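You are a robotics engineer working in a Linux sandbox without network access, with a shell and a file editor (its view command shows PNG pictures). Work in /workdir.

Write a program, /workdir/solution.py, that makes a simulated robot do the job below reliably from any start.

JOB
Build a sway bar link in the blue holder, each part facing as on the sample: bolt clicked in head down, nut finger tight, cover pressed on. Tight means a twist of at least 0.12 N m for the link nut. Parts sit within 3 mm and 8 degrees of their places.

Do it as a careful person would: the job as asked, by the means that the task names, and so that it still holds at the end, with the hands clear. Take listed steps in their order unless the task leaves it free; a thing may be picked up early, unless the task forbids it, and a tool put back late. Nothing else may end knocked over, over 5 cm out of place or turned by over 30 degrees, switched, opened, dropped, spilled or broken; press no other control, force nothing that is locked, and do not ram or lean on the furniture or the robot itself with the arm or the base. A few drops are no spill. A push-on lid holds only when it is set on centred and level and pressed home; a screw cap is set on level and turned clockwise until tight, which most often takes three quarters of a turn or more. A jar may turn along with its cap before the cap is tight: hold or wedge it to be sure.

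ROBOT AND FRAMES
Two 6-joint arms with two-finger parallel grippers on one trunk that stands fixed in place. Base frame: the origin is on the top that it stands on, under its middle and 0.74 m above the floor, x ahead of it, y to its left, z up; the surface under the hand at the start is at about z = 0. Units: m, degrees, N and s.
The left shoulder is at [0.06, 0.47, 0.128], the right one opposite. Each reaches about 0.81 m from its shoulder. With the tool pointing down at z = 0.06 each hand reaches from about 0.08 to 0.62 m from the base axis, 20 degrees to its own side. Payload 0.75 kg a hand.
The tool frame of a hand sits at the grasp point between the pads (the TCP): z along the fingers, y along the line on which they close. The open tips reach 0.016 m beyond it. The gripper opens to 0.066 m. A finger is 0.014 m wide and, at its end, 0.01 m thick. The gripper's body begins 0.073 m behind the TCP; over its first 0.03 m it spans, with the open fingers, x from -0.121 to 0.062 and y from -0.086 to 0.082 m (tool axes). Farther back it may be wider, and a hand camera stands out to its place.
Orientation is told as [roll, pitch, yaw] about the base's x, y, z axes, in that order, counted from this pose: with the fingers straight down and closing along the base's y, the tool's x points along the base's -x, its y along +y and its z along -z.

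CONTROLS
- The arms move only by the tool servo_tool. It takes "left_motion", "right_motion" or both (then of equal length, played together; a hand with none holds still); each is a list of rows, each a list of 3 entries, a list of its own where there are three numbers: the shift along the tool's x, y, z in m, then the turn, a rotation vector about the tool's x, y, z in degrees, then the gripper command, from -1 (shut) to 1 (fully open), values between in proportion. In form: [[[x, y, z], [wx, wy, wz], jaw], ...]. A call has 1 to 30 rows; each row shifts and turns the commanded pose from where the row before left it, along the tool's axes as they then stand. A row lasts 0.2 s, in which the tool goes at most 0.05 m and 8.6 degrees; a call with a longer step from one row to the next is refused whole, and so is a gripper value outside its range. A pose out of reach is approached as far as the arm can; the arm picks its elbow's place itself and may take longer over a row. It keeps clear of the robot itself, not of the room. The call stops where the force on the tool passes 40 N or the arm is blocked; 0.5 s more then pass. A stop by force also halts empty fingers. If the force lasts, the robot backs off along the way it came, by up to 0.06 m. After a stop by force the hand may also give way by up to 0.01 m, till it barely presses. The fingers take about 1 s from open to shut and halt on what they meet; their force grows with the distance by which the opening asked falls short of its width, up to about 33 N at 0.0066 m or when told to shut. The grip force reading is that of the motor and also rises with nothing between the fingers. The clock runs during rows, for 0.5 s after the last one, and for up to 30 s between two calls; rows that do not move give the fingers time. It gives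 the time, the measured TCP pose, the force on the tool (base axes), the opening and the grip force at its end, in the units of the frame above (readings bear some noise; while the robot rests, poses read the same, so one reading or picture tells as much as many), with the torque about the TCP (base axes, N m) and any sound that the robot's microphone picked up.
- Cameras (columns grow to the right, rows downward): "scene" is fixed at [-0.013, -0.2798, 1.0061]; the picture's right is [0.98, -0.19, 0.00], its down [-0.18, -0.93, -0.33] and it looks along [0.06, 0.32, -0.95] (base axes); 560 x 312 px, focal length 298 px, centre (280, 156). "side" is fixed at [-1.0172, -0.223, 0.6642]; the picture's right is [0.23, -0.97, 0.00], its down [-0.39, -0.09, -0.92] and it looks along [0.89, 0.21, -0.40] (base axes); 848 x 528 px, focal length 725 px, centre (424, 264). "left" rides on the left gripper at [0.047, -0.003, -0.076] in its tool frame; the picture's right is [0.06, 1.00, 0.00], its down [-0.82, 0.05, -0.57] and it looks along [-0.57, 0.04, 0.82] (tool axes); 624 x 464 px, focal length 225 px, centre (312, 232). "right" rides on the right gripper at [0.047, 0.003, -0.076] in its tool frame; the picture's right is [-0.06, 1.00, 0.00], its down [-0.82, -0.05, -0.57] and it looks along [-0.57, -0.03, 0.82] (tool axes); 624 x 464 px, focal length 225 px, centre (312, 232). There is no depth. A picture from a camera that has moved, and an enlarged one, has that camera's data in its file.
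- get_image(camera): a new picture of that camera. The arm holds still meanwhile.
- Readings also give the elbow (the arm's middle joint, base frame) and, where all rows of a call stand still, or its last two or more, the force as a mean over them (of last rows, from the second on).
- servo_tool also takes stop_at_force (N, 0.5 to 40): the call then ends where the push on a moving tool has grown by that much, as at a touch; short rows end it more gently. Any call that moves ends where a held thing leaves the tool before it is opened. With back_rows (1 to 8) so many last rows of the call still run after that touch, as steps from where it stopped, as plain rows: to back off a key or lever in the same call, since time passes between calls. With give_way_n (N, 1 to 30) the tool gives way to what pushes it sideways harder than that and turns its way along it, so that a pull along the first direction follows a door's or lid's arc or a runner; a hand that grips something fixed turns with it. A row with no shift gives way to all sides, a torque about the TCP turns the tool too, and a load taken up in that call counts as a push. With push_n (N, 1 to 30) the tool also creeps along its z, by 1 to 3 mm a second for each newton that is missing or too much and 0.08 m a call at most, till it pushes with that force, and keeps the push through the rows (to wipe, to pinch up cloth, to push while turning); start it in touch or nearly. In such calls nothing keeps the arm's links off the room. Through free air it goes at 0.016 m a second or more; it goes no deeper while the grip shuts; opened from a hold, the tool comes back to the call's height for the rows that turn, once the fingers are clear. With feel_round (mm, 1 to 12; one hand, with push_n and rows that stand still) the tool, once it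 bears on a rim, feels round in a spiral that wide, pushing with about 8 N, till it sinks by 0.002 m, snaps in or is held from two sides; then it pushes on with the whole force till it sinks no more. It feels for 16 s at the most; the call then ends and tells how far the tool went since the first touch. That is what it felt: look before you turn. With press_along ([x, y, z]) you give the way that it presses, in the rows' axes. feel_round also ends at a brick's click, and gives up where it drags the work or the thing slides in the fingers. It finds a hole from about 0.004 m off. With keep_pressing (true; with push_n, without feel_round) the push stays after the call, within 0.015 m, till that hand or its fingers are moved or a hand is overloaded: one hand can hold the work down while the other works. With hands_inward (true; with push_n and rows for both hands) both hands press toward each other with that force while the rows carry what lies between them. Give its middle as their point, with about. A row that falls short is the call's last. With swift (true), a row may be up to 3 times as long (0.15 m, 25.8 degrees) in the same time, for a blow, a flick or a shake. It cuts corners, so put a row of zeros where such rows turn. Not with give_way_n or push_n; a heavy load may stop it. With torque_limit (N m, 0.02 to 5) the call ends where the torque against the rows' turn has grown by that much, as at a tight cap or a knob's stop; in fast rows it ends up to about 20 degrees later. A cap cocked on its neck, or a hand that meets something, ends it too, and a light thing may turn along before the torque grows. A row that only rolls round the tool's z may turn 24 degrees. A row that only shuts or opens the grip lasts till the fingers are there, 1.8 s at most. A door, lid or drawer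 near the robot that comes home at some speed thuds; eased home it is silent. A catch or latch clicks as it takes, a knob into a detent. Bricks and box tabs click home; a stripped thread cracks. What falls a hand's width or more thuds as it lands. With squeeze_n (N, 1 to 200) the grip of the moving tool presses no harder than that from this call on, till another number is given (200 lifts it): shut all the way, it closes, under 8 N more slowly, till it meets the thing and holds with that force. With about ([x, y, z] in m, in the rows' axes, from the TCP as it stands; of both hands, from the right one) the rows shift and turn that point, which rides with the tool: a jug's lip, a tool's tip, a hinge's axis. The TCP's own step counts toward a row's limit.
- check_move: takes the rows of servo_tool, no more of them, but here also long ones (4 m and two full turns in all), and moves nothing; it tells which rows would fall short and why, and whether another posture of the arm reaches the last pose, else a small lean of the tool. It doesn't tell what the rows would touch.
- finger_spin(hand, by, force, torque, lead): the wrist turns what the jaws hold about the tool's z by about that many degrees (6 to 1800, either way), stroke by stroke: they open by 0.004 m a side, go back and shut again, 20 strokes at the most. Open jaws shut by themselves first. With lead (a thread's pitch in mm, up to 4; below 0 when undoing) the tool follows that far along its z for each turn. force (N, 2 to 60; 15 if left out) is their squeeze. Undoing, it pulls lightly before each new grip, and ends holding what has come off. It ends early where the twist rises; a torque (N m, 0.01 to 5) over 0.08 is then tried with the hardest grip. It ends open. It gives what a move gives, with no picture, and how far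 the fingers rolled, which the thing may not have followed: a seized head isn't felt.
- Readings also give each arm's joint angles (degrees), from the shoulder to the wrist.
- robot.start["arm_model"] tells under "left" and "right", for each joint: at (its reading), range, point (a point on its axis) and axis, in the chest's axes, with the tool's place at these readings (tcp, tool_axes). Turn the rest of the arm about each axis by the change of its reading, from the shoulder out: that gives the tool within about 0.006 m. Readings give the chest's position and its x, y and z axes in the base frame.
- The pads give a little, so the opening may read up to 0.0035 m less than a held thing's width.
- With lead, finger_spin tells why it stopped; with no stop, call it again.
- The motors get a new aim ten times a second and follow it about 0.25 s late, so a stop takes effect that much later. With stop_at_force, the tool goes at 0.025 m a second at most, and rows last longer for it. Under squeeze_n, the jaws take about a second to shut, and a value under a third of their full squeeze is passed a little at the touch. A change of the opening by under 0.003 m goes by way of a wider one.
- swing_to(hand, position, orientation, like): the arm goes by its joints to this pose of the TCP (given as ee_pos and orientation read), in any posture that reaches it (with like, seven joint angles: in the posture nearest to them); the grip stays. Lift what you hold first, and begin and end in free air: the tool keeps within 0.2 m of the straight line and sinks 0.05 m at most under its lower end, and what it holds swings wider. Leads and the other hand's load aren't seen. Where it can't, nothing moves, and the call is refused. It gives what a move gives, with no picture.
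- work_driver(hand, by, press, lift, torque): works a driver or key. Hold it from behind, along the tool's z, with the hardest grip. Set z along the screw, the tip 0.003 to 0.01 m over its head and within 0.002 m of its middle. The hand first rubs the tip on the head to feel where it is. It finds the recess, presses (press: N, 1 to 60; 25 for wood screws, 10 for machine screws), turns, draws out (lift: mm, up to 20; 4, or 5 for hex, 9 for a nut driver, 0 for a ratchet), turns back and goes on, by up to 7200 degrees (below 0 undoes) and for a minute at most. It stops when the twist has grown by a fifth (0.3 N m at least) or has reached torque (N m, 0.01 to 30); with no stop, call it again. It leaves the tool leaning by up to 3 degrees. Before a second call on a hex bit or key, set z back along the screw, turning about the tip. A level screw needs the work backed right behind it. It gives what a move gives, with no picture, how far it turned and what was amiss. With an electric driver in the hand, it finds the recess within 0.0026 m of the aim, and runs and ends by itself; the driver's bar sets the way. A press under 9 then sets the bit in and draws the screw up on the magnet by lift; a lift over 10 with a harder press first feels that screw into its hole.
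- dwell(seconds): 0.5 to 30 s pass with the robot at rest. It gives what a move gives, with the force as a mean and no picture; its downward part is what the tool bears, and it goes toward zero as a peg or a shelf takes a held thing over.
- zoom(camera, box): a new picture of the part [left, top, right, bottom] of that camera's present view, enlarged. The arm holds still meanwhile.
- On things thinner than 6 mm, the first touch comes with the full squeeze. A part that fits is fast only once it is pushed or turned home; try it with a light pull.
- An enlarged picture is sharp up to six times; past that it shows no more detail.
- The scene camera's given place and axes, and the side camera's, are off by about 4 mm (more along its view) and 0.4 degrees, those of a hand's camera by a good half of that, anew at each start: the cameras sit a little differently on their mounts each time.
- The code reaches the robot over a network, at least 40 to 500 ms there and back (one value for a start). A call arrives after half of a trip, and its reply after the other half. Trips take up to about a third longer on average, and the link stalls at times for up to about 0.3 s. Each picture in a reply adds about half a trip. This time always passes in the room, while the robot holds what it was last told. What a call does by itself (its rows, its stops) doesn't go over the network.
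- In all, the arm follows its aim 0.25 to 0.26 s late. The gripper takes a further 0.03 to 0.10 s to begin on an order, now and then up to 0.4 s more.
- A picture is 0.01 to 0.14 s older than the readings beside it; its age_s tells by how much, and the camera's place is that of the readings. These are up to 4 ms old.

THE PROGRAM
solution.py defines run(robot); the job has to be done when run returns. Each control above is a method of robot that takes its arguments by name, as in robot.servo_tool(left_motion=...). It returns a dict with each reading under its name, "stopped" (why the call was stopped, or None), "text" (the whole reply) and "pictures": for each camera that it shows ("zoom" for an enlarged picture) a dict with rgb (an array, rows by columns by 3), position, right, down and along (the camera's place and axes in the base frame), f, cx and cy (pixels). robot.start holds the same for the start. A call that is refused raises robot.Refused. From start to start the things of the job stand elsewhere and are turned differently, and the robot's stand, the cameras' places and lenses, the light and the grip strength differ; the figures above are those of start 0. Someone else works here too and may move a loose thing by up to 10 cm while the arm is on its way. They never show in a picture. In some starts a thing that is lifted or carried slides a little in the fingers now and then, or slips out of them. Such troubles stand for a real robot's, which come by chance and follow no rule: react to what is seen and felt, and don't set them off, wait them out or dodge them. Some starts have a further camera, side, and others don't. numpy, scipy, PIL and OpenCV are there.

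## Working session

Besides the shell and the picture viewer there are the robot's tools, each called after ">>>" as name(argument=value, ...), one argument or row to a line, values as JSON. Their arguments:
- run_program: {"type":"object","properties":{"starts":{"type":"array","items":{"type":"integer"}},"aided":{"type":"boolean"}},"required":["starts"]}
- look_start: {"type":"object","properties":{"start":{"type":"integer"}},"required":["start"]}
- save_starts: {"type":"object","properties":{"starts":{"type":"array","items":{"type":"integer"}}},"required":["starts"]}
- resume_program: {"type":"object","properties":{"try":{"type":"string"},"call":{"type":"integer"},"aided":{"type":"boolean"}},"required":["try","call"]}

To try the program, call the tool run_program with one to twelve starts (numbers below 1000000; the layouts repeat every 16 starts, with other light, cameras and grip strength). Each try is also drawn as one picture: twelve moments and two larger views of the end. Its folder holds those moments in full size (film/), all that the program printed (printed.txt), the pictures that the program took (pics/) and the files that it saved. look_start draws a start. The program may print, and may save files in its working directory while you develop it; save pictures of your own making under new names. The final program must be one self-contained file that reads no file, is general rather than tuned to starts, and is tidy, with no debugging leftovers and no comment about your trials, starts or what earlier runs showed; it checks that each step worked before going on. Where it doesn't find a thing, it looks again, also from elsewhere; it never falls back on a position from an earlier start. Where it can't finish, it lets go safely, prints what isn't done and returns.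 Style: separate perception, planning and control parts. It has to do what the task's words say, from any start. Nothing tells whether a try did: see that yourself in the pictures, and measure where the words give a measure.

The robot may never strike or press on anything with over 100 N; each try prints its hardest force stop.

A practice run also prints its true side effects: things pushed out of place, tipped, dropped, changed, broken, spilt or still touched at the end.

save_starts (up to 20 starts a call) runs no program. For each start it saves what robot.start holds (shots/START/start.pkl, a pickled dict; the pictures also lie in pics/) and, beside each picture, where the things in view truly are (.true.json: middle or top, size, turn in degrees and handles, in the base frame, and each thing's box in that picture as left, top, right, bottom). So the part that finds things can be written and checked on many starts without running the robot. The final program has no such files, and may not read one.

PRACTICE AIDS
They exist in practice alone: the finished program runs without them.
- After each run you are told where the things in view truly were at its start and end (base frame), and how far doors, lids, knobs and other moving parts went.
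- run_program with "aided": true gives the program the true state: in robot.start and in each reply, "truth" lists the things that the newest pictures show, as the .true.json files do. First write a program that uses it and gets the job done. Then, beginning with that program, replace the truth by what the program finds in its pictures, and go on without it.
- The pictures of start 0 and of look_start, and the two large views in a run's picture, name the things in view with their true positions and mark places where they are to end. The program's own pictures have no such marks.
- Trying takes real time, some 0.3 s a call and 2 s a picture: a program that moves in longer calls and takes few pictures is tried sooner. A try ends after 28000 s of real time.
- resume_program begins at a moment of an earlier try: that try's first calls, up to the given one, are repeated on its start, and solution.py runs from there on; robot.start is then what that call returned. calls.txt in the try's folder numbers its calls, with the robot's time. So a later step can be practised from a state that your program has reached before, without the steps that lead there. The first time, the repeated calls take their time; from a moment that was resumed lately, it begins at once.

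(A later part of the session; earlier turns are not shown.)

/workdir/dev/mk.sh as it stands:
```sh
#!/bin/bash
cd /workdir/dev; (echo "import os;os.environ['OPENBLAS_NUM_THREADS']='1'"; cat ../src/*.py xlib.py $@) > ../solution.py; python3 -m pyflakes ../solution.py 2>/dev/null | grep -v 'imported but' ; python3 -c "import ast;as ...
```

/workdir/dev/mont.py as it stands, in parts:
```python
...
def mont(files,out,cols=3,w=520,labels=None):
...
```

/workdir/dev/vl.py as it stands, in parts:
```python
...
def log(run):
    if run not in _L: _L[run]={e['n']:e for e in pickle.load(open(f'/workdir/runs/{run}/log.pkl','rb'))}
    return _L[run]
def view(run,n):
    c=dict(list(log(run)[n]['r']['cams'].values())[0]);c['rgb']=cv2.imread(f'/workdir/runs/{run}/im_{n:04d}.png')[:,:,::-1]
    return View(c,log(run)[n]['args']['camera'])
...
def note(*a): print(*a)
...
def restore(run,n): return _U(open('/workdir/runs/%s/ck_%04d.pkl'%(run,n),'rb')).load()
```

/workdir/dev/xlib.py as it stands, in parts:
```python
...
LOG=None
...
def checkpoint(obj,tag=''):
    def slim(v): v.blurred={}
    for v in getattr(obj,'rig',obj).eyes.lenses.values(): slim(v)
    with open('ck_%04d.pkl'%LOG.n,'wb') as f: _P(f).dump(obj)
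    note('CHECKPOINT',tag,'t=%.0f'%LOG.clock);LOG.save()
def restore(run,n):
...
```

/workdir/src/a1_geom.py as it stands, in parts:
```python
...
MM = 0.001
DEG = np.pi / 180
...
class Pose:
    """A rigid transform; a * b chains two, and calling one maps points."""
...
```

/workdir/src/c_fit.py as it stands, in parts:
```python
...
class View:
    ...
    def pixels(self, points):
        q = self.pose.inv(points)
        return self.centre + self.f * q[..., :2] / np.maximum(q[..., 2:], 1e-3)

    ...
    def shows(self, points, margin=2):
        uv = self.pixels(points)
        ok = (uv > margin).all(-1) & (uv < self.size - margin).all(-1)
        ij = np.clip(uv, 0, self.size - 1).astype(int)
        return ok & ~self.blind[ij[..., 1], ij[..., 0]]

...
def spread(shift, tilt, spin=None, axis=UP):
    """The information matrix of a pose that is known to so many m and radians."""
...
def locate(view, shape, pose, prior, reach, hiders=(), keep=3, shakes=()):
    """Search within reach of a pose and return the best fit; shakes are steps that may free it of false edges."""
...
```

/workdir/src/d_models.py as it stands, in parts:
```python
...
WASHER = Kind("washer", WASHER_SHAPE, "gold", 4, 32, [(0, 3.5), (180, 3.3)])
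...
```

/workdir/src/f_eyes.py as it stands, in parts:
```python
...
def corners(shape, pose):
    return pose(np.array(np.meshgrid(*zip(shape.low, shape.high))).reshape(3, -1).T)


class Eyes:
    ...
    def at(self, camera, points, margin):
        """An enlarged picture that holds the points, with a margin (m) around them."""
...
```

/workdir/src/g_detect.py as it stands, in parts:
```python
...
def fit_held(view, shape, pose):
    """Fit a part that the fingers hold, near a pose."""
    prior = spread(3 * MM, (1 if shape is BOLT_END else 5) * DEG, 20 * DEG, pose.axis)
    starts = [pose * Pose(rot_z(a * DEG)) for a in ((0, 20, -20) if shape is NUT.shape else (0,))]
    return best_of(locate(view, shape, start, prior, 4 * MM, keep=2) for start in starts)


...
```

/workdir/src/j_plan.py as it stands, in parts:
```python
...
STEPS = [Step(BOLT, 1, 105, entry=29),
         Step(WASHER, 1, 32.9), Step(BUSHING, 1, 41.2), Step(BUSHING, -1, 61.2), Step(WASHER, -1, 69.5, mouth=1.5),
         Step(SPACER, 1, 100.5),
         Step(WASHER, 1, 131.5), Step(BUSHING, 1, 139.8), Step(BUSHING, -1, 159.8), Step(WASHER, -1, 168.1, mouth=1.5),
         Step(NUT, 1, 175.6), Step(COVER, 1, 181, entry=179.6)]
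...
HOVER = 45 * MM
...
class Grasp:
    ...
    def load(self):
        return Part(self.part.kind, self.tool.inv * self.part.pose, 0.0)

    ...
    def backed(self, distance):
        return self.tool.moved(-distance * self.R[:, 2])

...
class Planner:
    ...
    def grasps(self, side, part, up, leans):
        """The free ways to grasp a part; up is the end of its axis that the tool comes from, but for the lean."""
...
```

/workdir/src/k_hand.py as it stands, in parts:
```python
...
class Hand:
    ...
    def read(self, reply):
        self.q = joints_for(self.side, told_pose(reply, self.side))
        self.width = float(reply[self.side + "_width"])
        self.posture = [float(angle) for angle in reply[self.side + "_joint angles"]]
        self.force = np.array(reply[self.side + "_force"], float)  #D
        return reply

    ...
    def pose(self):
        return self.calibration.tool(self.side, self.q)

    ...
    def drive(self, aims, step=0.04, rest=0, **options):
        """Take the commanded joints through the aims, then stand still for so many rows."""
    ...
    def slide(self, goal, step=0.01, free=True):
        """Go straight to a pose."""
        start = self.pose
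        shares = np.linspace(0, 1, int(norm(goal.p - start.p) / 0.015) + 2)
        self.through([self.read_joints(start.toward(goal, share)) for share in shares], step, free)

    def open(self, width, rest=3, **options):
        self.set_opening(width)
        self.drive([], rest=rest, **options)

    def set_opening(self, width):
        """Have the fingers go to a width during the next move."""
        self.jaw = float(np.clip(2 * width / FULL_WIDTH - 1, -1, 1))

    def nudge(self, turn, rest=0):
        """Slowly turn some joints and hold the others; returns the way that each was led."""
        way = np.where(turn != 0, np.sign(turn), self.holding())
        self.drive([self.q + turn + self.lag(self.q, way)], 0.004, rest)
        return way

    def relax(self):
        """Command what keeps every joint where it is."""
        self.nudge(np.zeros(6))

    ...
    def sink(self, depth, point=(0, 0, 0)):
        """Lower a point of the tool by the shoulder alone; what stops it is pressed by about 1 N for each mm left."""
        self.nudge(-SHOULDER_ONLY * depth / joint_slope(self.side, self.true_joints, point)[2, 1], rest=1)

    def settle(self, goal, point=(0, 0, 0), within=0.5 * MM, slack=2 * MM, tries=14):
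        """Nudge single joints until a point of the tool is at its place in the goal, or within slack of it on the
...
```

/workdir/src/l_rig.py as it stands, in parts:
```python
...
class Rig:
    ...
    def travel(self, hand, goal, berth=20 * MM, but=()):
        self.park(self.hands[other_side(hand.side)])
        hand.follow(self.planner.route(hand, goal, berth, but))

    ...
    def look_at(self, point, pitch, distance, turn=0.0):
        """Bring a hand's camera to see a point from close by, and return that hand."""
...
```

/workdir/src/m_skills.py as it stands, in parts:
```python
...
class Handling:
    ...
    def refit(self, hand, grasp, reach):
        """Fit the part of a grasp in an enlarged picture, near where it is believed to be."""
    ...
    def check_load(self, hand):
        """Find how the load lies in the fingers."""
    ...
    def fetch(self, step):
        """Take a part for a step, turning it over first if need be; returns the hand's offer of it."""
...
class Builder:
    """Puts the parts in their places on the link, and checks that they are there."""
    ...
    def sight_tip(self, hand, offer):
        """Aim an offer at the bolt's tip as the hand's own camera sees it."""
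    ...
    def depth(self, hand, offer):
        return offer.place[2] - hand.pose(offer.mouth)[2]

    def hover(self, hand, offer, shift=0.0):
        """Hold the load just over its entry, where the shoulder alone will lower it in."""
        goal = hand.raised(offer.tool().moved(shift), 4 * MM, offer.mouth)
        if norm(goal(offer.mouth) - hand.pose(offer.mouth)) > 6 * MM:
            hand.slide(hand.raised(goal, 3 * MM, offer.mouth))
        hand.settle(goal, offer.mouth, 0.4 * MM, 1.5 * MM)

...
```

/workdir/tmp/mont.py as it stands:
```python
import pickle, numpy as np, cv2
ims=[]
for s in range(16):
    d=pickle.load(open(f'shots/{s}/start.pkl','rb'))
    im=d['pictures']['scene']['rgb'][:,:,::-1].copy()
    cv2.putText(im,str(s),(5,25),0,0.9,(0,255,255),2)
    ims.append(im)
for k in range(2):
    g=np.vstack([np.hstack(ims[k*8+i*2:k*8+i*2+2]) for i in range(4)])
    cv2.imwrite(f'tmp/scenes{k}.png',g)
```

```bash
cd /workdir/dev; cat mont.py; R=../runs/023_start33; python3 mont.py 3 520 $R/im_0103.png $R/im_0104.png $R/im_0118.png; python3 - <<'E'
exec(open('vl.py').read())
L=log('023_start33')
for n in range(104,118):
    e=L[n];r=e['r']
    if 'right_force' in r: print(n,e['fn'],r['right_ee_pos'],r['right_force'],r['right_wrist_torque'],r['right_width'],[l for l in r['text'].splitlines() if 'heard' in l])
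E
```

```text
import sys,cv2,numpy as np
def mont(files,out,cols=3,w=520,labels=None):
    ims=[]
    for i,f in enumerate(files):
        im=cv2.imread(f) if isinstance(f,str) else f
        im=cv2.resize(im,(w,int(w*im.shape[0]/im.shape[1])),interpolation=cv2.INTER_AREA)
        cv2.putText(im,labels[i] if labels else (f.split('/')[-1][:-4] if isinstance(f,str) else str(i)),(4,16),0,0.5,(0,255,255),1);ims.append(im)
    H=max(i.shape[0] for i in ims);ims=[np.pad(i,((0,H-i.shape[0]),(0,0),(0,0))) for i in ims]
    while len(ims)%cols: ims.append(np.zeros_like(ims[0]))
    cv2.imwrite(out,np.vstack([np.hstack(ims[i:i+cols]) for i in range(0,len(ims),cols)]))
if __name__=='__main__': mont(sys.argv[3:],'/workdir/tmp/a.png',int(sys.argv[1]),int(sys.argv[2]))
105 servo_tool [0.1371, -0.0076, 0.2032] [3.2, 20.5, 6.2] [-0.3, 0.14, 0.03] 0.0323 []
106 servo_tool [0.1381, -0.0088, 0.1972] [-2.7, -18.0, -7.9] [0.34, -0.06, 0.01] 0.0323 []
107 servo_tool [0.1375, -0.0061, 0.2003] [2.7, 15.0, 1.9] [-0.36, -0.04, -0.01] 0.0323 []
108 servo_tool [0.1385, -0.0081, 0.2003] [-0.7, 1.4, -4.0] [0.31, 0.02, -0.04] 0.0323 []
109 servo_tool [0.1381, -0.0081, 0.2005] [-0.2, 0.7, -3.4] [0.2, -0.11, -0.01] 0.0323 []
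110 servo_tool [0.1379, -0.0077, 0.1993] [-3.0, -15.3, -6.8] [0.34, 0.03, 0.0] 0.0323 []
111 servo_tool [0.1381, -0.0058, 0.1922] [-1.9, -10.0, 3.3] [0.25, -0.04, -0.02] 0.0324 []
112 servo_tool [0.1382, -0.0059, 0.1918] [-2.1, -10.9, 3.6] [0.27, -0.06, -0.04] 0.0324 []
113 servo_tool [0.1382, -0.0057, 0.1912] [-5.0, -19.4, 2.3] [0.27, -0.19, -0.06] 0.0324 []
114 servo_tool [0.1386, -0.0063, 0.19] [1.9, 10.7, 19.0] [-0.28, 0.05, 0.05] 0.0324 []
115 servo_tool [0.1384, -0.0074, 0.1845] [-0.3, 1.4, 4.4] [0.01, -0.02, 0.0] 0.0444 []
116 servo_tool [0.1381, -0.0071, 0.2029] [-3.9, -19.4, -8.3] [0.3, 0.04, -0.03] 0.0444 []
117 servo_tool [0.128, -0.0771, 0.1197] [4.1, 15.4, 0.1] [-0.27, 0.08, 0.04] 0.066 []
```

View /workdir/tmp/a.png

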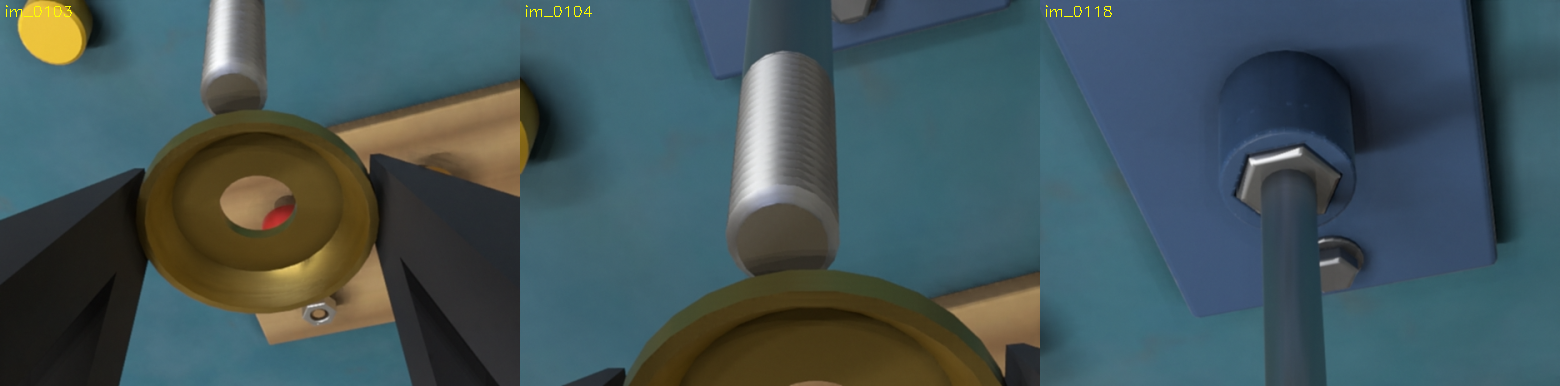

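```bash
cd /workdir/dev; ls ../runs/023_start33/film ../runs/023_start33/pics | head -30; tail -30 ../runs/023_start33/printed.txt; python3 - <<'E'
exec(open('vl.py').read())
import glob
ims=[]
for n in (126,127,128,129,130,131,132,133,134):
    v=view('023_start33',n)
    if v.shows(np.array([[0.13,0,0.185]]),10)[0]:
        uv=v.pixels(np.array([0.13,0,0.185]));print(n,uv,v.size)
        ims.append(cv2.resize(cv2.getRectSubPix(v.rgb[:,:,::-1].copy(),(200,200),tuple(map(float,uv))),None,fx=3,fy=3,interpolation=cv2.INTER_CUBIC))
fs=sorted(glob.glob('../runs/023_start33/film/*.png'))
print(fs)
mont(ims+fs[-2:],'/workdir/tmp/a.png',3,600)
E
```

```text
../runs/023_start33/film:
00_0s.png
01_18s.png
02_51s.png
03_78s.png
04_107s.png
05_137s.png
06_183s.png
07_229s.png
08_285s.png
09_369s.png
10_435s.png
11_509s.png

../runs/023_start33/pics:
000_left.json
000_left.png
000_right.json
000_right.png
000_scene.json
000_scene.png
000_side.json
000_side.png
007_scene.json
007_scene.png
008_zoom.json
008_zoom.png
009_zoom.json
009_zoom.png
010_zoom.json
126 [207.75 166.01] [560 312]
129 [382.99 152.04] [560 312]
['../runs/023_start33/film/00_0s.png', '../runs/023_start33/film/01_18s.png', '../runs/023_start33/film/02_51s.png', '../runs/023_start33/film/03_78s.png', '../runs/023_start33/film/04_107s.png', '../runs/023_start33/film/05_137s.png', '../runs/023_start33/film/06_183s.png', '../runs/023_start33/film/07_229s.png', '../runs/023_start33/film/08_285s.png', '../runs/023_start33/film/09_369s.png', '../runs/023_start33/film/10_435s.png', '../runs/023_start33/film/11_509s.png']
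```

View /workdir/tmp/a.png

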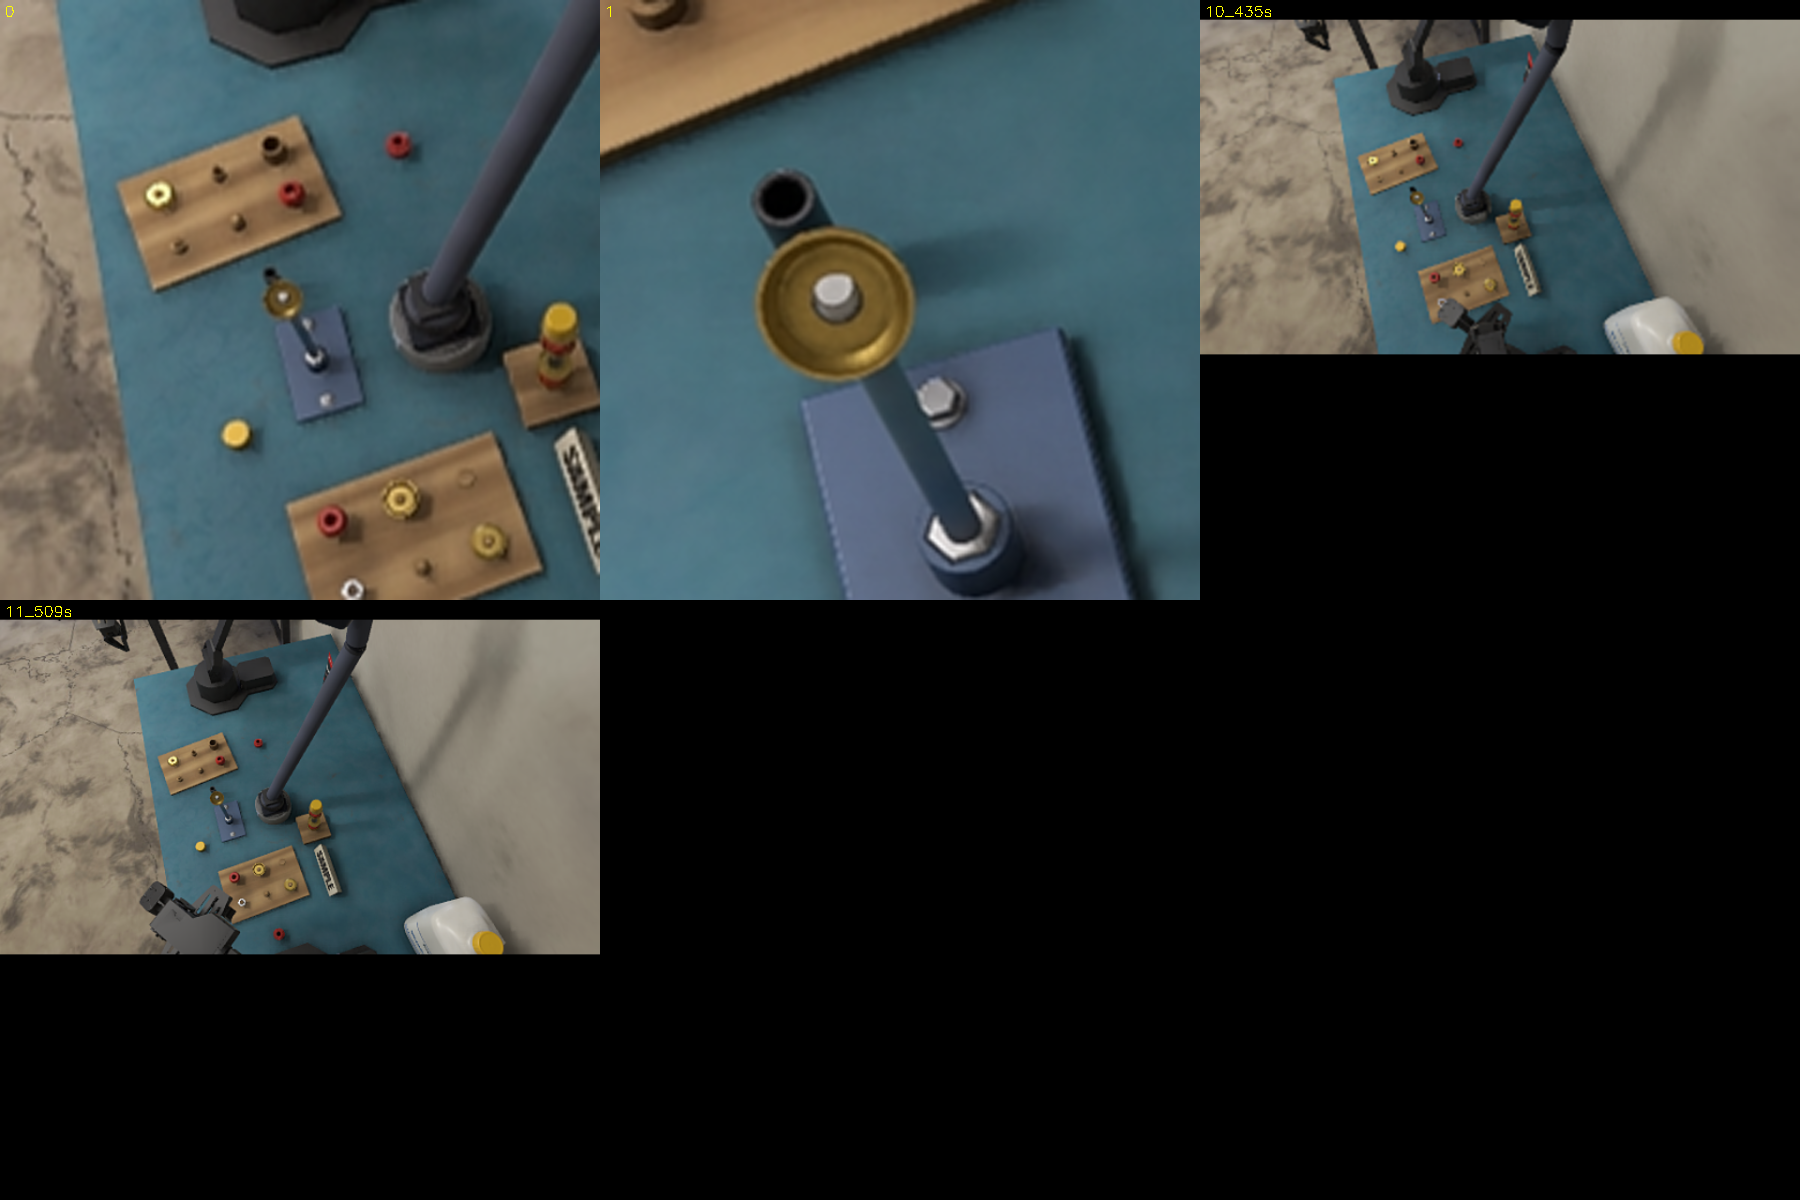

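```bash
cd /workdir/runs; for r in 022_* 023_start29 023_start35 023_start38; do echo == $r; grep -E 'sunk|pressed|down|held' $r/notes.txt | sed 's/CHECKPOINT//' | cut -c1-70 | tr '\n' ' ' | sed 's/\[[0-9]*\]  held/\n held/g'; echo; done; python3 - <<'E'
import pickle
L=pickle.load(open('/workdir/runs/023_start33/log.pkl','rb'))
for e in L:
    if 'out of reach' in e['r'].get('text',''): print(e['n'],[l for l in e['r']['text'].splitlines() if 'reach' in l][0][:400]);break
E
```

```text
== 022_start29

 held bolt t=157 [75] sunk [ 0.51 -0.19 -5.89] [76] pressed [ 0.16 -0.12 -7.69] [77] pressed [ 0.42 -0.8  -7.69] [78] pressed [ 0.47 -2.18 -8.08] 
 held washer t=216 
== 022_start33

 held bolt t=134 [72] sunk [-0.98 -0.2  -7.59] [73] pressed [-0.99  0.01 -7.59] [74] pressed [-0.94  0.69 -7.57] [75] pressed [-0.57  1.45 -7.44] 
 held washer t=182 
== 022_start35

 held bolt t=124 [77] sunk [-0.97 -2.86 -5.34] [78] pressed [-0.97 -2.75 -5.34] [79] pressed [-0.9  -0.1  -5.62] [80] pressed [-1.02  1.5  -5.81] 
 held washer t=175 
== 022_start38

 held bolt t=177 [98] sunk [ 0.58  1.9  -3.67] [99] pressed [ 0.69  1.8  -3.67] [100] pressed [ 1.    0.7  -3.77] [101] pressed [ 1.65 -1.26 -4.16] 
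 held washer t=226 
== 023_start29

 held bolt t=150 [87] sunk [-0.97  1.73  0.33] [93] sunk [ 0.77 -1.31  0.45] [103] sunk [-0.58  0.23 -4.47] [104] pressed [-0.29  1.72 -5.54] 
 held washer t=251 [128] sunk [-0.43  1.4  -9.32] [129] down [ -0.11   1.1  -35.38] [130] down [ -0.16   0.65 -60.48] [131] down [ -0.4   -0.07 -77.08] 
 held bushing t=304 [153] sunk [-0.27  1.09 -9.62] [154] down [ -0.32   0.84 -36.22] [155] down [ -0.39   0.31 -61.23] [156] down [ -0.34   0.31 -82.94] 
 held bushing t=349 [177] sunk [ -0.26   1.19 -10.99] [178] down [ -0.45   1.34 -34.75] [179] down [ -0.04   1.2  -58.49] [180] down [ -0.51   1.01 -81.6 ] 
 held washer t=396 [201] sunk [-0.34  1.23 -8.92] [202] down [ -0.32   1.2  -34.37] [203] down [  0.21   0.23 -59.35] [204] down [ -0.37  -0.1  -73.88] 
 held spacer t=443 [227] sunk [-0.6   1.8  -8.98] [228] down [ -0.56   0.83 -33.7 ] [229] down [ -0.29   1.25 -57.4 ] [230] down [ -0.25   1.48 -79.5 ] [231] down [ -0.38   1.32 -91.21] 
 held washer t=504 [253] sunk [-0.29 -0.36 -9.53] [254] down [ -0.1   -0.53 -32.13] [255] down [ -0.41  -0.67 -56.23] 
 held bushing t=571 [279] sunk [-0.43  1.45 -9.66] [280] down [ -0.66   1.44 -33.59] [281] down [ -0.41   1.63 -45.02] 
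 held bushing t=626 [305] sunk [ -0.02  -0.48 -10.02] [306] down [ -0.52   0.27 -34.12] 
 held washer t=692 [331] sunk [ 0.08 -0.58 -7.82] [332] down [ -0.67   0.02 -13.64] 
== 023_start35

 held bolt t=113 [75] sunk [ 0.68 -0.39  0.71] [83] sunk [0.72 0.09 0.53] [91] sunk [0.29 0.93 0.82] [102] sunk [ 1.79  0.42 -4.18] [103] pressed [ 1.9  -0.53 -5.21] 
 held washer t=197 [123] sunk [ 0.11 -0.96 -9.26] [124] down [ -1.09  -0.85 -33.89] [125] down [ -0.91  -0.03 -59.27] [126] down [ -0.54  -1.12 -79.88] 
 held bushing t=240 [151] sunk [-0.18 -0.46 -8.51] [152] down [ -0.09  -0.09 -35.39] [153] down [ -0.04  -0.72 -59.03] [154] down [  0.1   -0.25 -83.04] 
 held bushing t=283 [174] sunk [ 0.08 -0.71 -8.49] [175] down [  0.06  -0.23 -34.86] [176] down [  0.4   -0.48 -59.8 ] [177] down [  0.21  -0.32 -85.11] 
 held washer t=321 [198] sunk [ 0.1  -0.96 -8.09] [199] down [ -0.03  -0.63 -33.67] [200] down [ -0.01  -0.9  -57.69] [201] down [  0.29  -1.19 -74.6 ] 
 held spacer t=372 [231] sunk [ 1.61  0.99 -8.13] [232] down [  1.24   0.55 -33.27] [233] down [  1.59   0.97 -56.64] [234] down [  1.39   1.31 -78.91] [235] down [  1.53   1.14 -90.57] 
 held washer t=419 [256] sunk [ 1.14  0.58 -5.92] [257] down [  1.41   0.7  -27.7 ] [258] down [  1.23   0.61 -50.18] [259] down [  1.1    0.89 -53.27] 
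 held bushing t=466 [281] sunk [ 1.52  0.44 -9.37] [282] down [  1.48   0.38 -33.09] [283] down [  1.39   0.48 -46.68] 
 held bushing t=504 [304] sunk [ 1.44  0.68 -2.57] [305] pressed [ 1.64  0.58 -2.77] [306] pressed [ 1.71  0.   -9.25] [307] down [  1.47   0.41 -32.15] 
 held washer t=544 [336] sunk [ 0.92 -0.15 -9.93] [337] down [  0.74  -0.26 -14.18] 
== 023_start38

 held bolt t=164 [93] sunk [-0.87  0.15 -6.11] 
 held washer t=206 [111] sunk [-0.06 -0.22 -9.2 ] [112] down [ -0.19  -0.02 -33.23] [113] down [  0.18  -0.08 -56.17] [114] down [  0.28  -0.08 -75.11] 
137 left hand out of reach, approached as far as the arm can: row 9 (row 9: the arm would meet the robot's body; short by 0.004 m and 0.0 degrees)
```

```bash
cd /workdir/dev; cat > z1.py <<'E'
def tr(name):
    return [(t['centre'],t.get('size'),{k:v for k,v in t.items() if k not in ('name','centre','size','box')}) for t in LOG.truth if name in t['name'] and abs(t['centre'][0]-0.13)<0.03 and abs(t['centre'][1])<0.03]
def main(robot):
    rig=restore('023_start33',118);B=Builder(rig);sc=rig.scene
    w=sc.stack[-1];w.pose=Pose(None,np.r_[w.pose.p[:2],0.184])
    hand=rig.hands['right']
    for pitch,dist in ((55,0.05),(20,0.04)):
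        hand=rig.look_at(w.pose.p,pitch*DEG,dist)
        v=rig.eyes.at(hand.side,corners(WASHER.shape,w.pose),5*MM)
        fit=locate(v,WASHER.shape,w.pose,spread(3*MM,10*DEG,20*DEG),5*MM)
        note(fit.score,fit.pose.p*1000,fit.pose.axis/DEG);note(tr('washer'),tr('bolt'))
    w.pose=fit.pose
    g=rig.planner.grasps('right',w,w.pose.axis,[10*DEG])
    note(len(g))
    sc.stack.remove(w);sc.parts.append(w);bolt=sc.stack.pop()
    g=rig.planner.grasps('right',w,w.pose.axis,[10*DEG])[0]
    hand.set_opening(g.opening);rig.travel(hand,g.backed(HOVER));B.handling.refit(hand,g,5*MM)
    hand.slide(g.backed(10*MM));hand.settle(g.backed(10*MM),g.pinch,1*MM);hand.slide(g.tool);hand.settle(g.tool,g.pinch,0.5*MM,0.8*MM)
    hand.open(0,rest=4);note(hand.width);p0=hand.pose.p
    rig.eyes.at(hand.side,corners(WASHER.shape,w.pose),5*MM);note(tr('washer'))
    sc.stack.append(bolt)
    checkpoint(rig,'gripped hung')
    for d in (3,6,10):
        hand.sink(d*MM);note('sink',d,(hand.pose.p-p0)*1000,hand.force)
    hand.relax()
    for t in (3,-6,6,-3):
        hand.nudge(np.eye(6)[5]*t*3*DEG);note('spin',(hand.pose.p-p0)*1000,hand.force)
    hand.sink(8*MM);note('sink',(hand.pose.p-p0)*1000,hand.force)
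    rig.eyes.at(hand.side,corners(WASHER.shape,w.pose),5*MM);note(tr('washer'))
    hand.sink(-2*MM);note('lift',(hand.pose.p-p0)*1000,hand.force)
    rig.eyes.at(hand.side,corners(WASHER.shape,w.pose),5*MM);note(tr('washer'),tr('bolt'))
    hand.sink(10*MM);note('sink',(hand.pose.p-p0)*1000,hand.force)
    rig.eyes.at(hand.side,corners(WASHER.shape,w.pose),5*MM);note(tr('washer'))
E
./mk.sh z1.py
```

```text
(no output)
```

>>> resume_program(
  try="023_start33",
  call=118,
  aided=true,
)

```text
start 33: the program ran to its end; ended at 224 s after 6 calls; force stops 0; side effects: none; picture: runs/024_start33/film.png
truly, at the start (base frame, m): dished washer middle [0.177, -0.175, 0.023], turned 97.0 degrees; red bushing middle [-0.013, -0.219, 0.01], turned -97.0 degrees; red bushing middle [0.151, 0.164, 0.029], turned 92.0 degrees; dished washer middle [0.018, 0.223, 0.018], turned 92.0 degrees; black spacer middle [0.151, -0.088, 0.028], turned 28.0 degrees; dished washer middle [0.086, 0.161, 0.023], turned 92.0 degrees; red bushing middle [0.008, 0.307, 0.01], turned 73.0 degrees; red bushing middle [0.112, -0.183, 0.029], turned 97.0 degrees; dished washer middle [0.249, -0.231, 0.018], turned 97.0 degrees; long link bolt middle [0.121, -0.248, 0.091], turned 97.0 degrees; link nut middle [0.148, 0.229, 0.023], turned 92.0 degrees; yellow nut cover middle [0.222, 0.051, 0.009], turned 139.0 degrees; bolt board middle [0.181, -0.21, 0.017], turned 97.0 degrees; nut board middle [0.084, 0.196, 0.013], turned 92.0 degrees
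truly, at the end (base frame, m): dished washer middle [0.13, 0.0, 0.033], turned 130.0 degrees; red bushing middle [-0.013, -0.219, 0.01], turned -97.0 degrees; red bushing middle [0.151, 0.164, 0.029], turned 92.0 degrees; dished washer middle [0.018, 0.223, 0.018], turned 92.0 degrees; black spacer middle [0.151, -0.088, 0.028], turned 28.0 degrees; dished washer middle [0.086, 0.161, 0.023], turned 92.0 degrees; red bushing middle [0.008, 0.307, 0.01], turned 73.0 degrees; red bushing middle [0.112, -0.185, 0.029], turned 97.0 degrees; dished washer middle [0.249, -0.232, 0.018], turned 98.0 degrees; long link bolt middle [0.13, 0.0, 0.104], turned 91.0 degrees; link nut middle [0.148, 0.229, 0.023], turned 92.0 degrees; yellow nut cover middle [0.222, 0.051, 0.009], turned 139.0 degrees; sample link middle [-0.09, 0.09, 0.094], turned 90.0 degrees; nut board middle [0.084, 0.196, 0.013], turned 92.0 degrees; bolt board middle [0.181, -0.211, 0.017], turned 98.0 degrees; sample sign middle [-0.09, 0.215, 0.023], turned 90.0 degrees
Traceback (most recent call last):
  File "solution.py", line 2262, in run
    try: main(L)
         ~~~~^^^
  File "solution.py", line 2281, in main
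    hand.set_opening(g.opening);rig.travel(hand,g.backed(HOVER));B.handling.refit(hand,g,5*MM)
                                                                 ~~~~~~~~~~~~~~~~^^^^^^^^^^^^^
  File "solution.py", line 2026, in refit
    raise self.missed(part)
<run_path>.Stuck: a washer is not where it was seen
```

```bash
cd /workdir/runs; R=$(ls -d 024*); cat $R/notes.txt | cut -c1-400; cd ../dev; python3 mont.py 3 520 $(ls ../runs/$R/im_*.png | head -6)
```

```text
[120] 0.16141457720583458 [136.11   1.76 178.75] [ 0.02  1.16 57.28]
[120] [([0.13, 0.0, 0.033], [0.032, 0.032, 0.007], {'yaw': 130.0, 'tilt': 0, 'foot_top_z': [0.029, 0.036]})] [([0.13, 0.0, 0.104], [0.016, 0.018, 0.164], {'yaw': 91.0, 'tilt': 0, 'foot_top_z': [0.022, 0.186]})]
[122] 0.10696397972368238 [136.84   2.31 181.04] [-0.77 -0.67 57.29]
[122] [([0.13, 0.0, 0.033], [0.032, 0.032, 0.007], {'yaw': 130.0, 'tilt': 0, 'foot_top_z': [0.029, 0.036]})] [([0.13, 0.0, 0.104], [0.016, 0.018, 0.164], {'yaw': 91.0, 'tilt': 0, 'foot_top_z': [0.022, 0.186]})]
[122] 66
[124] refit washer 0.09 [-4.76  1.66 -0.27  0.04 -0.24 -0.01] [132.08   3.97 180.76]
[124] Traceback (most recent call last):
  File "solution.py", line 2262, in run
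    try: main(L)
         ~~~~^^^
  File "solution.py", line 2281, in main
    hand.set_opening(g.opening);rig.travel(hand,g.backed(HOVER));B.handling.refit(hand,g,5*MM)
                                                                 ~~~~~~~~~~~~~~~~^^^^^^^^^^^^^
  File "solution.py", line 2026, in refit
    raise self.missed(part)
<run_path>.Stuck: a washer is not where it was seen
```

```bash
cd /workdir/dev; cat > z2.py <<'E'
def main(robot):
    rig=restore('023_start33',101);B=Builder(rig);sc=rig.scene
    hand,offer=B.handling.fetch(STEPS[1])
    B.sight_tip(hand,offer)
    global note
    old=note
    def note(*a):
        if a[0] not in ('   nudge','settled'): old(*a)
    pos=lambda: (hand.pose(offer.mouth)-offer.place)*1000
    for sh in [(0,0),(0,1),(0,-1),(1,0),(-1,0),(0,1.5),(0,-1.5),(1.5,0),(-1.5,0),(0,2),(0,-2),(2,0),(-2,0),(0,0.7),(0.7,0.7),(-0.7,0.7),(0,1.3),(0,3),(0,-3),(3,0),(-3,0)]:
        B.hover(hand,offer,np.r_[sh,0]*MM);h=pos()
        hand.sink(10*MM-B.depth(hand,offer),offer.mouth)
        note('TRY',sh,h,pos(),hand.force)
        if 1.5*MM<B.depth(hand,offer)<7*MM:
            for k in (1,-1):
                hand.drive([hand.aim+np.eye(6)[5]*k*8*DEG],0.004,1);note('  spin',pos())
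        if 1.5*MM<B.depth(hand,offer)<7*MM:
            a0=hand.aim.copy()
            for j,k in ((3,1),(3,-1),(4,1),(4,-1)):
                hand.drive([a0+np.eye(6)[j]*k*0.6*DEG],0.004,1);note('  wig',j,k,pos())
            hand.drive([a0],0.004,1)
        hand.sink(-4*MM-B.depth(hand,offer),offer.mouth)
        if rig.link.sounds[-1]=='pop': note('POP');break
    B.handling.check_load(hand)
E
./mk.sh z2.py
```

```text
(no output)
```

>>> resume_program(
  try="023_start33",
  call=101,
)

```text
start 33: the program ran to its end; ended at 483 s after 189 calls; force stops 0; side effects: link washer is still touched; picture: runs/025_start33/film.png
truly, at the start (base frame, m): dished washer middle [0.177, -0.175, 0.023], turned 97.0 degrees; red bushing middle [-0.013, -0.219, 0.01], turned -97.0 degrees; red bushing middle [0.151, 0.164, 0.029], turned 92.0 degrees; dished washer middle [0.018, 0.223, 0.018], turned 92.0 degrees; black spacer middle [0.151, -0.088, 0.028], turned 28.0 degrees; dished washer middle [0.086, 0.161, 0.023], turned 92.0 degrees; red bushing middle [0.008, 0.307, 0.01], turned 73.0 degrees; red bushing middle [0.112, -0.183, 0.029], turned 97.0 degrees; dished washer middle [0.249, -0.231, 0.018], turned 97.0 degrees; long link bolt middle [0.121, -0.248, 0.091], turned 97.0 degrees; link nut middle [0.148, 0.229, 0.023], turned 92.0 degrees; yellow nut cover middle [0.222, 0.051, 0.009], turned 139.0 degrees; bolt board middle [0.181, -0.21, 0.017], turned 97.0 degrees; nut board middle [0.084, 0.196, 0.013], turned 92.0 degrees
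truly, at the end (base frame, m): dished washer middle [0.127, 0.002, 0.197], turned 144.0 degrees; red bushing middle [-0.013, -0.219, 0.01], turned -97.0 degrees; red bushing middle [0.151, 0.164, 0.029], turned 92.0 degrees; dished washer middle [0.018, 0.223, 0.018], turned 92.0 degrees; black spacer middle [0.151, -0.088, 0.028], turned 28.0 degrees; dished washer middle [0.086, 0.161, 0.023], turned 92.0 degrees; red bushing middle [0.008, 0.307, 0.01], turned 73.0 degrees; red bushing middle [0.112, -0.185, 0.029], turned 97.0 degrees; dished washer middle [0.249, -0.232, 0.018], turned 98.0 degrees; long link bolt middle [0.13, 0.0, 0.104], turned 91.0 degrees; link nut middle [0.148, 0.229, 0.023], turned 92.0 degrees; yellow nut cover middle [0.222, 0.051, 0.009], turned 139.0 degrees; sample link middle [-0.09, 0.09, 0.094], turned 90.0 degrees; nut board middle [0.084, 0.196, 0.013], turned 92.0 degrees; bolt board middle [0.181, -0.211, 0.017], turned 98.0 degrees; sample sign middle [-0.09, 0.215, 0.023], turned 90.0 degrees
Traceback (most recent call last):
  File "solution.py", line 2262, in run
    try: main(L)
         ~~~~^^^
  File "solution.py", line 2288, in main
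    B.handling.check_load(hand)
    ~~~~~~~~~~~~~~~~~~~~~^^^^^^
  File "solution.py", line 2072, in check_load
    raise Stuck(f"the {kind.name} is not seen in the fingers")
<run_path>.Stuck: the washer is not seen in the fingers
```

```bash
cd /workdir/runs; R=$(ls -d 025*); cat $R/notes.txt | cut -c1-200
```

```text
[103] load 0.61 [ 1.38  0.    0.56  0.06  0.34 -0.01] [ 4.18 -0.04 10.84] [-10.27  -0.06 -56.37]
[104] tip 0.66 162 [  0.48   1.19 186.16] ray [ 0.15  0.48 -0.86]
[108] TRY (0, 0) [-0.21 -0.05  3.5 ] [ 0.56  2.58 -5.34] [ 0.  -2.2  8.1]
[109]   spin [ 1.04  2.76 -5.38]
[110]   spin [ 0.63  2.91 -5.71]
[111]   wig 3 1 [ 0.51  2.91 -5.82]
[112]   wig 3 -1 [ 0.66  3.02 -5.77]
[113]   wig 4 1 [ 0.67  2.9  -5.89]
[114]   wig 4 -1 [ 0.52  3.21 -5.9 ]
[120] TRY (0, 1) [-0.07  0.99  3.93] [ 0.7   3.25 -5.66] [ -2.8 -17.7   0.3]
[121]   spin [ 1.3   3.75 -6.18]
[122]   spin [ 0.77  3.71 -6.1 ]
[123]   wig 3 1 [ 0.56  3.7  -6.12]
[124]   wig 3 -1 [ 0.79  3.81 -6.08]
[125]   wig 4 1 [ 0.69  3.57 -6.21]
[126]   wig 4 -1 [ 0.64  4.5  -6.23]
[134] TRY (0, -1) [-0.01 -1.74  4.37] [ 0.23 -0.37 -6.2 ] [ -2.8 -13.8   0.8]
[135]   spin [ 0.85 -0.23 -6.68]
[136]   spin [ 0.81 -0.07 -6.7 ]
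[137]   wig 3 1 [ 0.6  -0.22 -6.65]
[138]   wig 3 -1 [ 0.94 -0.12 -6.62]
[139]   wig 4 1 [ 0.84 -0.21 -6.62]
[140]   wig 4 -1 [ 0.74 -0.01 -6.62]
[149] TRY (1, 0) [ 0.79 -0.75  4.46] [ 0.63  0.06 -6.68] [ -2.9 -13.3   1.7]
[150]   spin [ 0.74  0.18 -6.98]
[151]   spin [ 0.51  0.05 -6.88]
[152]   wig 3 1 [ 0.39  0.07 -6.84]
[153]   wig 3 -1 [ 0.55  0.08 -6.81]
[154]   wig 4 1 [ 0.55 -0.05 -6.92]
[155]   wig 4 -1 [ 0.52  0.2  -7.01]
[166] TRY (-1, 0) [-1.58 -0.14  3.13] [ 0.44  0.45 -6.6 ] [ -0.2 -11.7   2.1]
[167]   spin [ 0.98  0.32 -7.12]
[168]   spin [ 0.59  0.19 -7.14]
[171] TRY (0, 1.5) [-0.2   0.55  5.4 ] [ 0.66  1.18 -5.91] [ -3.5 -12.1   2.8]
[172]   spin [ 0.79  0.46 -7.03]
[173]   spin [ 0.66  0.3  -7.06]
[181] TRY (0, -1.5) [-0.34 -2.08  3.24] [ 0.53 -0.46 -7.19] [ -1.6 -11.8  -2. ]
[187] TRY (1.5, 0) [ 1.61 -0.93  4.98] [ 1.13  1.22 -4.75] [ 0.  -2.1  9.3]
[188]   spin [ 0.92 -0.17 -7.15]
[189]   spin [ 0.56 -0.07 -8.73]
[192] TRY (-1.5, 0) [-1.5  -0.44  4.86] [ 0.5   0.99 -4.54] [1.2 0.  8.3]
[193]   spin [ 0.72 -0.4  -7.03]
[194]   spin [ 0.26 -0.22 -9.71]
[198] TRY (0, 2) [0.18 1.38 4.07] [ 0.45  2.83 -3.54] [ -2.6 -17.5   2.5]
[199]   spin [ 1.43  2.98 -3.73]
[200]   spin [ 0.91  2.94 -3.84]
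[201]   wig 3 1 [ 0.71  2.82 -3.87]
[202]   wig 3 -1 [ 1.06  3.14 -4.02]
[203]   wig 4 1 [ 0.99  2.82 -4.22]
[204]   wig 4 -1 [ 0.95  2.81 -4.25]
[210] TRY (0, -2) [-0.   -2.09  3.55] [ 0.63  0.56 -7.07] [-0.4 -2.2  4.4]
[214] TRY (2, 0) [ 1.62 -0.28  4.45] [ 0.82  0.57 -7.27] [ -4.1 -16.1  -0.6]
[222] TRY (-2, 0) [-2.13 -1.03  4.15] [ 0.37  0.45 -6.8 ] [-1.  -7.3  1.7]
[223]   spin [ 0.99  0.29 -7.16]
[224]   spin [ 0.54  0.23 -7.12]
[229] TRY (0, 0.7) [ 0.08 -0.17  3.42] [ 0.64  0.7  -6.45] [ -2.3 -11.8   2. ]
[230]   spin [ 0.82  0.53 -6.66]
[231]   spin [ 0.68  0.68 -7.09]
[237] TRY (0.7, 0.7) [0.4  0.48 3.26] [ 1.27  2.8  -4.39] [ -2.7 -13.1   1.9]
[238]   spin [ 1.57  2.83 -4.58]
[239]   spin [ 0.82  3.15 -4.45]
[240]   wig 3 1 [ 0.68  3.34 -4.38]
[241]   wig 3 -1 [ 0.92  3.33 -4.36]
[242]   wig 4 1 [ 0.93  3.   -4.38]
[243]   wig 4 -1 [ 1.    4.72 -4.09]
[248] TRY (-0.7, 0.7) [-0.8  -0.1   4.98] [ 0.69  1.27 -6.47] [ -3.4 -20.4  -1.7]
[249]   spin [ 1.09  1.1  -6.66]
[250]   spin [ 0.61  0.81 -7.13]
[254] TRY (0, 1.3) [-0.44  0.94  4.7 ] [ 0.81  1.32 -5.98] [ 0.3 -2.1  5.9]
[255]   spin [ 1.23  1.22 -6.49]
[256]   spin [ 0.69  0.73 -7.15]
[260] TRY (0, 3) [-0.3   2.46  3.58] [ 0.49  2.76 -4.76] [-1.4 -9.3  2.7]
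[261]   spin [ 1.4   2.15 -5.59]
[262]   spin [ 0.88  2.08 -6.04]
[263]   wig 3 1 [ 0.44  1.   -6.52]
[264]   wig 3 -1 [ 0.8   1.   -6.69]
[265]   wig 4 1 [ 0.72  0.78 -6.89]
[266]   wig 4 -1 [ 0.6   1.   -6.99]
[272] TRY (0, -3) [-0.21 -3.83  4.08] [ 0.8  -1.17  0.65] [ -2.9 -11.3   5.7]
[280] TRY (3, 0) [2.83 0.03 3.78] [ 2.16  1.83 -3.92] [0.6 2.5 7.1]
[281]   spin [ 1.23  0.82 -7.34]
[282]   spin [ 0.8   0.8  -7.55]
[288] TRY (-3, 0) [-3.   -0.84  3.28] [-2.78  1.64 -0.86] [-2.2 -8.3  3.4]
[290] load 0.14 [-3.52 -0.   -1.67 -0.33 -0.85  0.03] [ 0.66 -0.04  9.17] [ -9.43  -0.39 -56.51]
[290] Traceback (most recent call last):
  File "solution.py", line 2262, in run
    try: main(L)
         ~~~~^^^
  File "solution.py", line 2288, in main
    B.handling.check_load(hand)
    ~~~~~~~~~~~~~~~~~~~~~^^^^^^
  File "solution.py", line 2072, in check_load
    raise Stuck(f"the {kind.name} is not seen in the fingers")
<run_path>.Stuck: the washer is not seen in the fingers
```

```bash
cd /workdir/dev; cat > z2.py <<'E'
def tr(name):
    return [(t['centre'],t.get('tilt'),t.get('foot_top_z'),t['yaw']) for t in LOG.truth if name in t['name'] and abs(t['centre'][0]-0.13)<0.03 and abs(t['centre'][1])<0.03]
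def main(robot):
    rig=restore('023_start33',101);B=Builder(rig);sc=rig.scene
    hand,offer=B.handling.fetch(STEPS[1])
    B.sight_tip(hand,offer)
    global note
    old=note
    def note(*a):
        if a[0] not in ('   nudge','settled'): old(*a)
    pos=lambda: (hand.pose(offer.mouth)-offer.place)*1000
    def pic():
        v=rig.eyes.at(hand.side,corners(WASHER.shape,hand.pose*hand.load.pose),4*MM)
        f=fit_held(v,WASHER.shape,hand.pose*hand.load.pose);new=hand.pose.inv*f.pose
        note('   pic',round(f.score,2),new.p*1000,new.axis/DEG,tr('washer'),tr('bolt'))
    B.hover(hand,offer);pic()
    for d in (2,4,6,8,10,13,16,20,25,30):
        hand.sink(d*MM-B.depth(hand,offer),offer.mouth)
        note('sink',d,pos(),hand.force,hand.width);pic()
        if B.depth(hand,offer)>15*MM: break
E
./mk.sh z2.py
```

```text
(no output)
```

>>> resume_program(
  try="023_start33",
  call=101,
  aided=true,
)

```text
start 33: the program ran to its end; ended at 208 s after 21 calls; force stops 0; side effects: link washer is still touched; picture: runs/026_start33/film.png
truly, at the start (base frame, m): dished washer middle [0.177, -0.175, 0.023], turned 97.0 degrees; red bushing middle [-0.013, -0.219, 0.01], turned -97.0 degrees; red bushing middle [0.151, 0.164, 0.029], turned 92.0 degrees; dished washer middle [0.018, 0.223, 0.018], turned 92.0 degrees; black spacer middle [0.151, -0.088, 0.028], turned 28.0 degrees; dished washer middle [0.086, 0.161, 0.023], turned 92.0 degrees; red bushing middle [0.008, 0.307, 0.01], turned 73.0 degrees; red bushing middle [0.112, -0.183, 0.029], turned 97.0 degrees; dished washer middle [0.249, -0.231, 0.018], turned 97.0 degrees; long link bolt middle [0.121, -0.248, 0.091], turned 97.0 degrees; link nut middle [0.148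, 0.229, 0.023], turned 92.0 degrees; yellow nut cover middle [0.222, 0.051, 0.009], turned 139.0 degrees; bolt board middle [0.181, -0.21, 0.017], turned 97.0 degrees; nut board middle [0.084, 0.196, 0.013], turned 92.0 degrees
truly, at the end (base frame, m): dished washer middle [0.13, 0.009, 0.174], turned 174.0 degrees; red bushing middle [-0.013, -0.219, 0.01], turned -97.0 degrees; red bushing middle [0.151, 0.164, 0.029], turned 92.0 degrees; dished washer middle [0.018, 0.223, 0.018], turned 92.0 degrees; black spacer middle [0.151, -0.088, 0.028], turned 28.0 degrees; dished washer middle [0.086, 0.161, 0.023], turned 92.0 degrees; red bushing middle [0.008, 0.307, 0.01], turned 73.0 degrees; red bushing middle [0.112, -0.185, 0.029], turned 97.0 degrees; dished washer middle [0.249, -0.232, 0.018], turned 98.0 degrees; long link bolt middle [0.13, 0.0, 0.104], turned 91.0 degrees; link nut middle [0.148, 0.229, 0.023], turned 92.0 degrees; yellow nut cover middle [0.222, 0.051, 0.009], turned 139.0 degrees; nut board middle [0.084, 0.196, 0.013], turned 92.0 degrees; sample link middle [-0.09, 0.09, 0.094], turned 90.0 degrees; bolt board middle [0.181, -0.211, 0.017], turned 98.0 degrees; sample sign middle [-0.09, 0.215, 0.023], turned 90.0 degrees
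```

```bash
cd /workdir/runs; R=$(ls -d 026*); cat $R/notes.txt | cut -c1-220; cd ../dev; python3 mont.py 4 400 $(ls ../runs/$R/im_*.png | tail -n +3)
```

```text
[103] load 0.61 [ 1.38 -0.    0.57  0.07  0.34 -0.01] [ 4.18 -0.04 10.85] [-10.27  -0.05 -56.37]
[104] tip 0.67 159 [  0.5    1.19 186.27] ray [ 0.15  0.48 -0.87]
[108]    pic 0.61 [ 2.49  0.48 10.48] [-10.28  -0.27 -56.36] [([0.13, 0.002, 0.192], 1, [0.188, 0.196], 128.0)] [([0.13, 0.0, 0.104], 0, [0.022, 0.186], 91.0)]
[109] sink 2 [-0.74  1.08  1.67] [-0.7 -4.4  6.4] 0.0325
[110]    pic 0.62 [ 2.59  0.53 10.87] [-10.69  -0.24 -56.29] [([0.129, 0.004, 0.19], 1, [0.186, 0.193], 128.0)] [([0.13, 0.0, 0.104], 0, [0.022, 0.186], 91.0)]
[111] sink 4 [-0.75  1.28  1.37] [ -1.6 -12.    4.4] 0.0325
[112]    pic 0.34 [3.82 0.65 9.99] [ -9.86  -0.01 -56.44] [([0.129, 0.004, 0.189], 2, [0.185, 0.194], 128.0)] [([0.13, 0.0, 0.104], 0, [0.022, 0.186], 91.0)]
[113] sink 6 [-1.06  1.99  0.68] [-1.6 -9.3  7.3] 0.0325
[114]    pic 0.25 [4.95 0.86 8.85] [-12.23   1.63 -55.95] [([0.129, 0.005, 0.189], 8, [0.182, 0.195], 129.0)] [([0.13, 0.0, 0.104], 0, [0.022, 0.186], 91.0)]
[115] sink 8 [-0.49  4.   -3.02] [-0.3 -4.3  6.4] 0.0323
[116]    pic 0.12 [0.14 3.68 9.11] [-11.7   -0.61 -56.09] [([0.129, 0.005, 0.186], 42, [0.168, 0.204], 139.0)] [([0.13, 0.0, 0.104], 0, [0.022, 0.186], 91.0)]
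[117] sink 10 [ 0.32  4.14 -6.05] [-0.5 -6.9  6.8] 0.0321
[118]    pic 0.1 [0.46 3.97 7.12] [-11.68  -0.85 -56.09] [([0.13, 0.005, 0.184], 57, [0.163, 0.205], 149.0)] [([0.13, 0.0, 0.104], 0, [0.022, 0.186], 91.0)]
[119] sink 13 [ 0.58  6.55 -7.18] [ 0.6  3.  10.4] 0.0321
[120]    pic 0.08 [0.62 3.88 7.56] [-12.52  -0.6  -55.91] [([0.13, 0.007, 0.183], 63, [0.161, 0.205], 153.0)] [([0.13, 0.0, 0.104], 0, [0.022, 0.186], 91.0)]
[121] sink 16 [  0.73   8.31 -16.79] [-0.6 -4.2  1.3] 0.0321
[122]    pic 0.13 [ 1.52 -2.01  9.93] [-10.9    0.15 -56.25] [([0.13, 0.009, 0.174], 85, [0.151, 0.198], 174.0)] [([0.13, 0.0, 0.104], 0, [0.022, 0.186], 91.0)]
```

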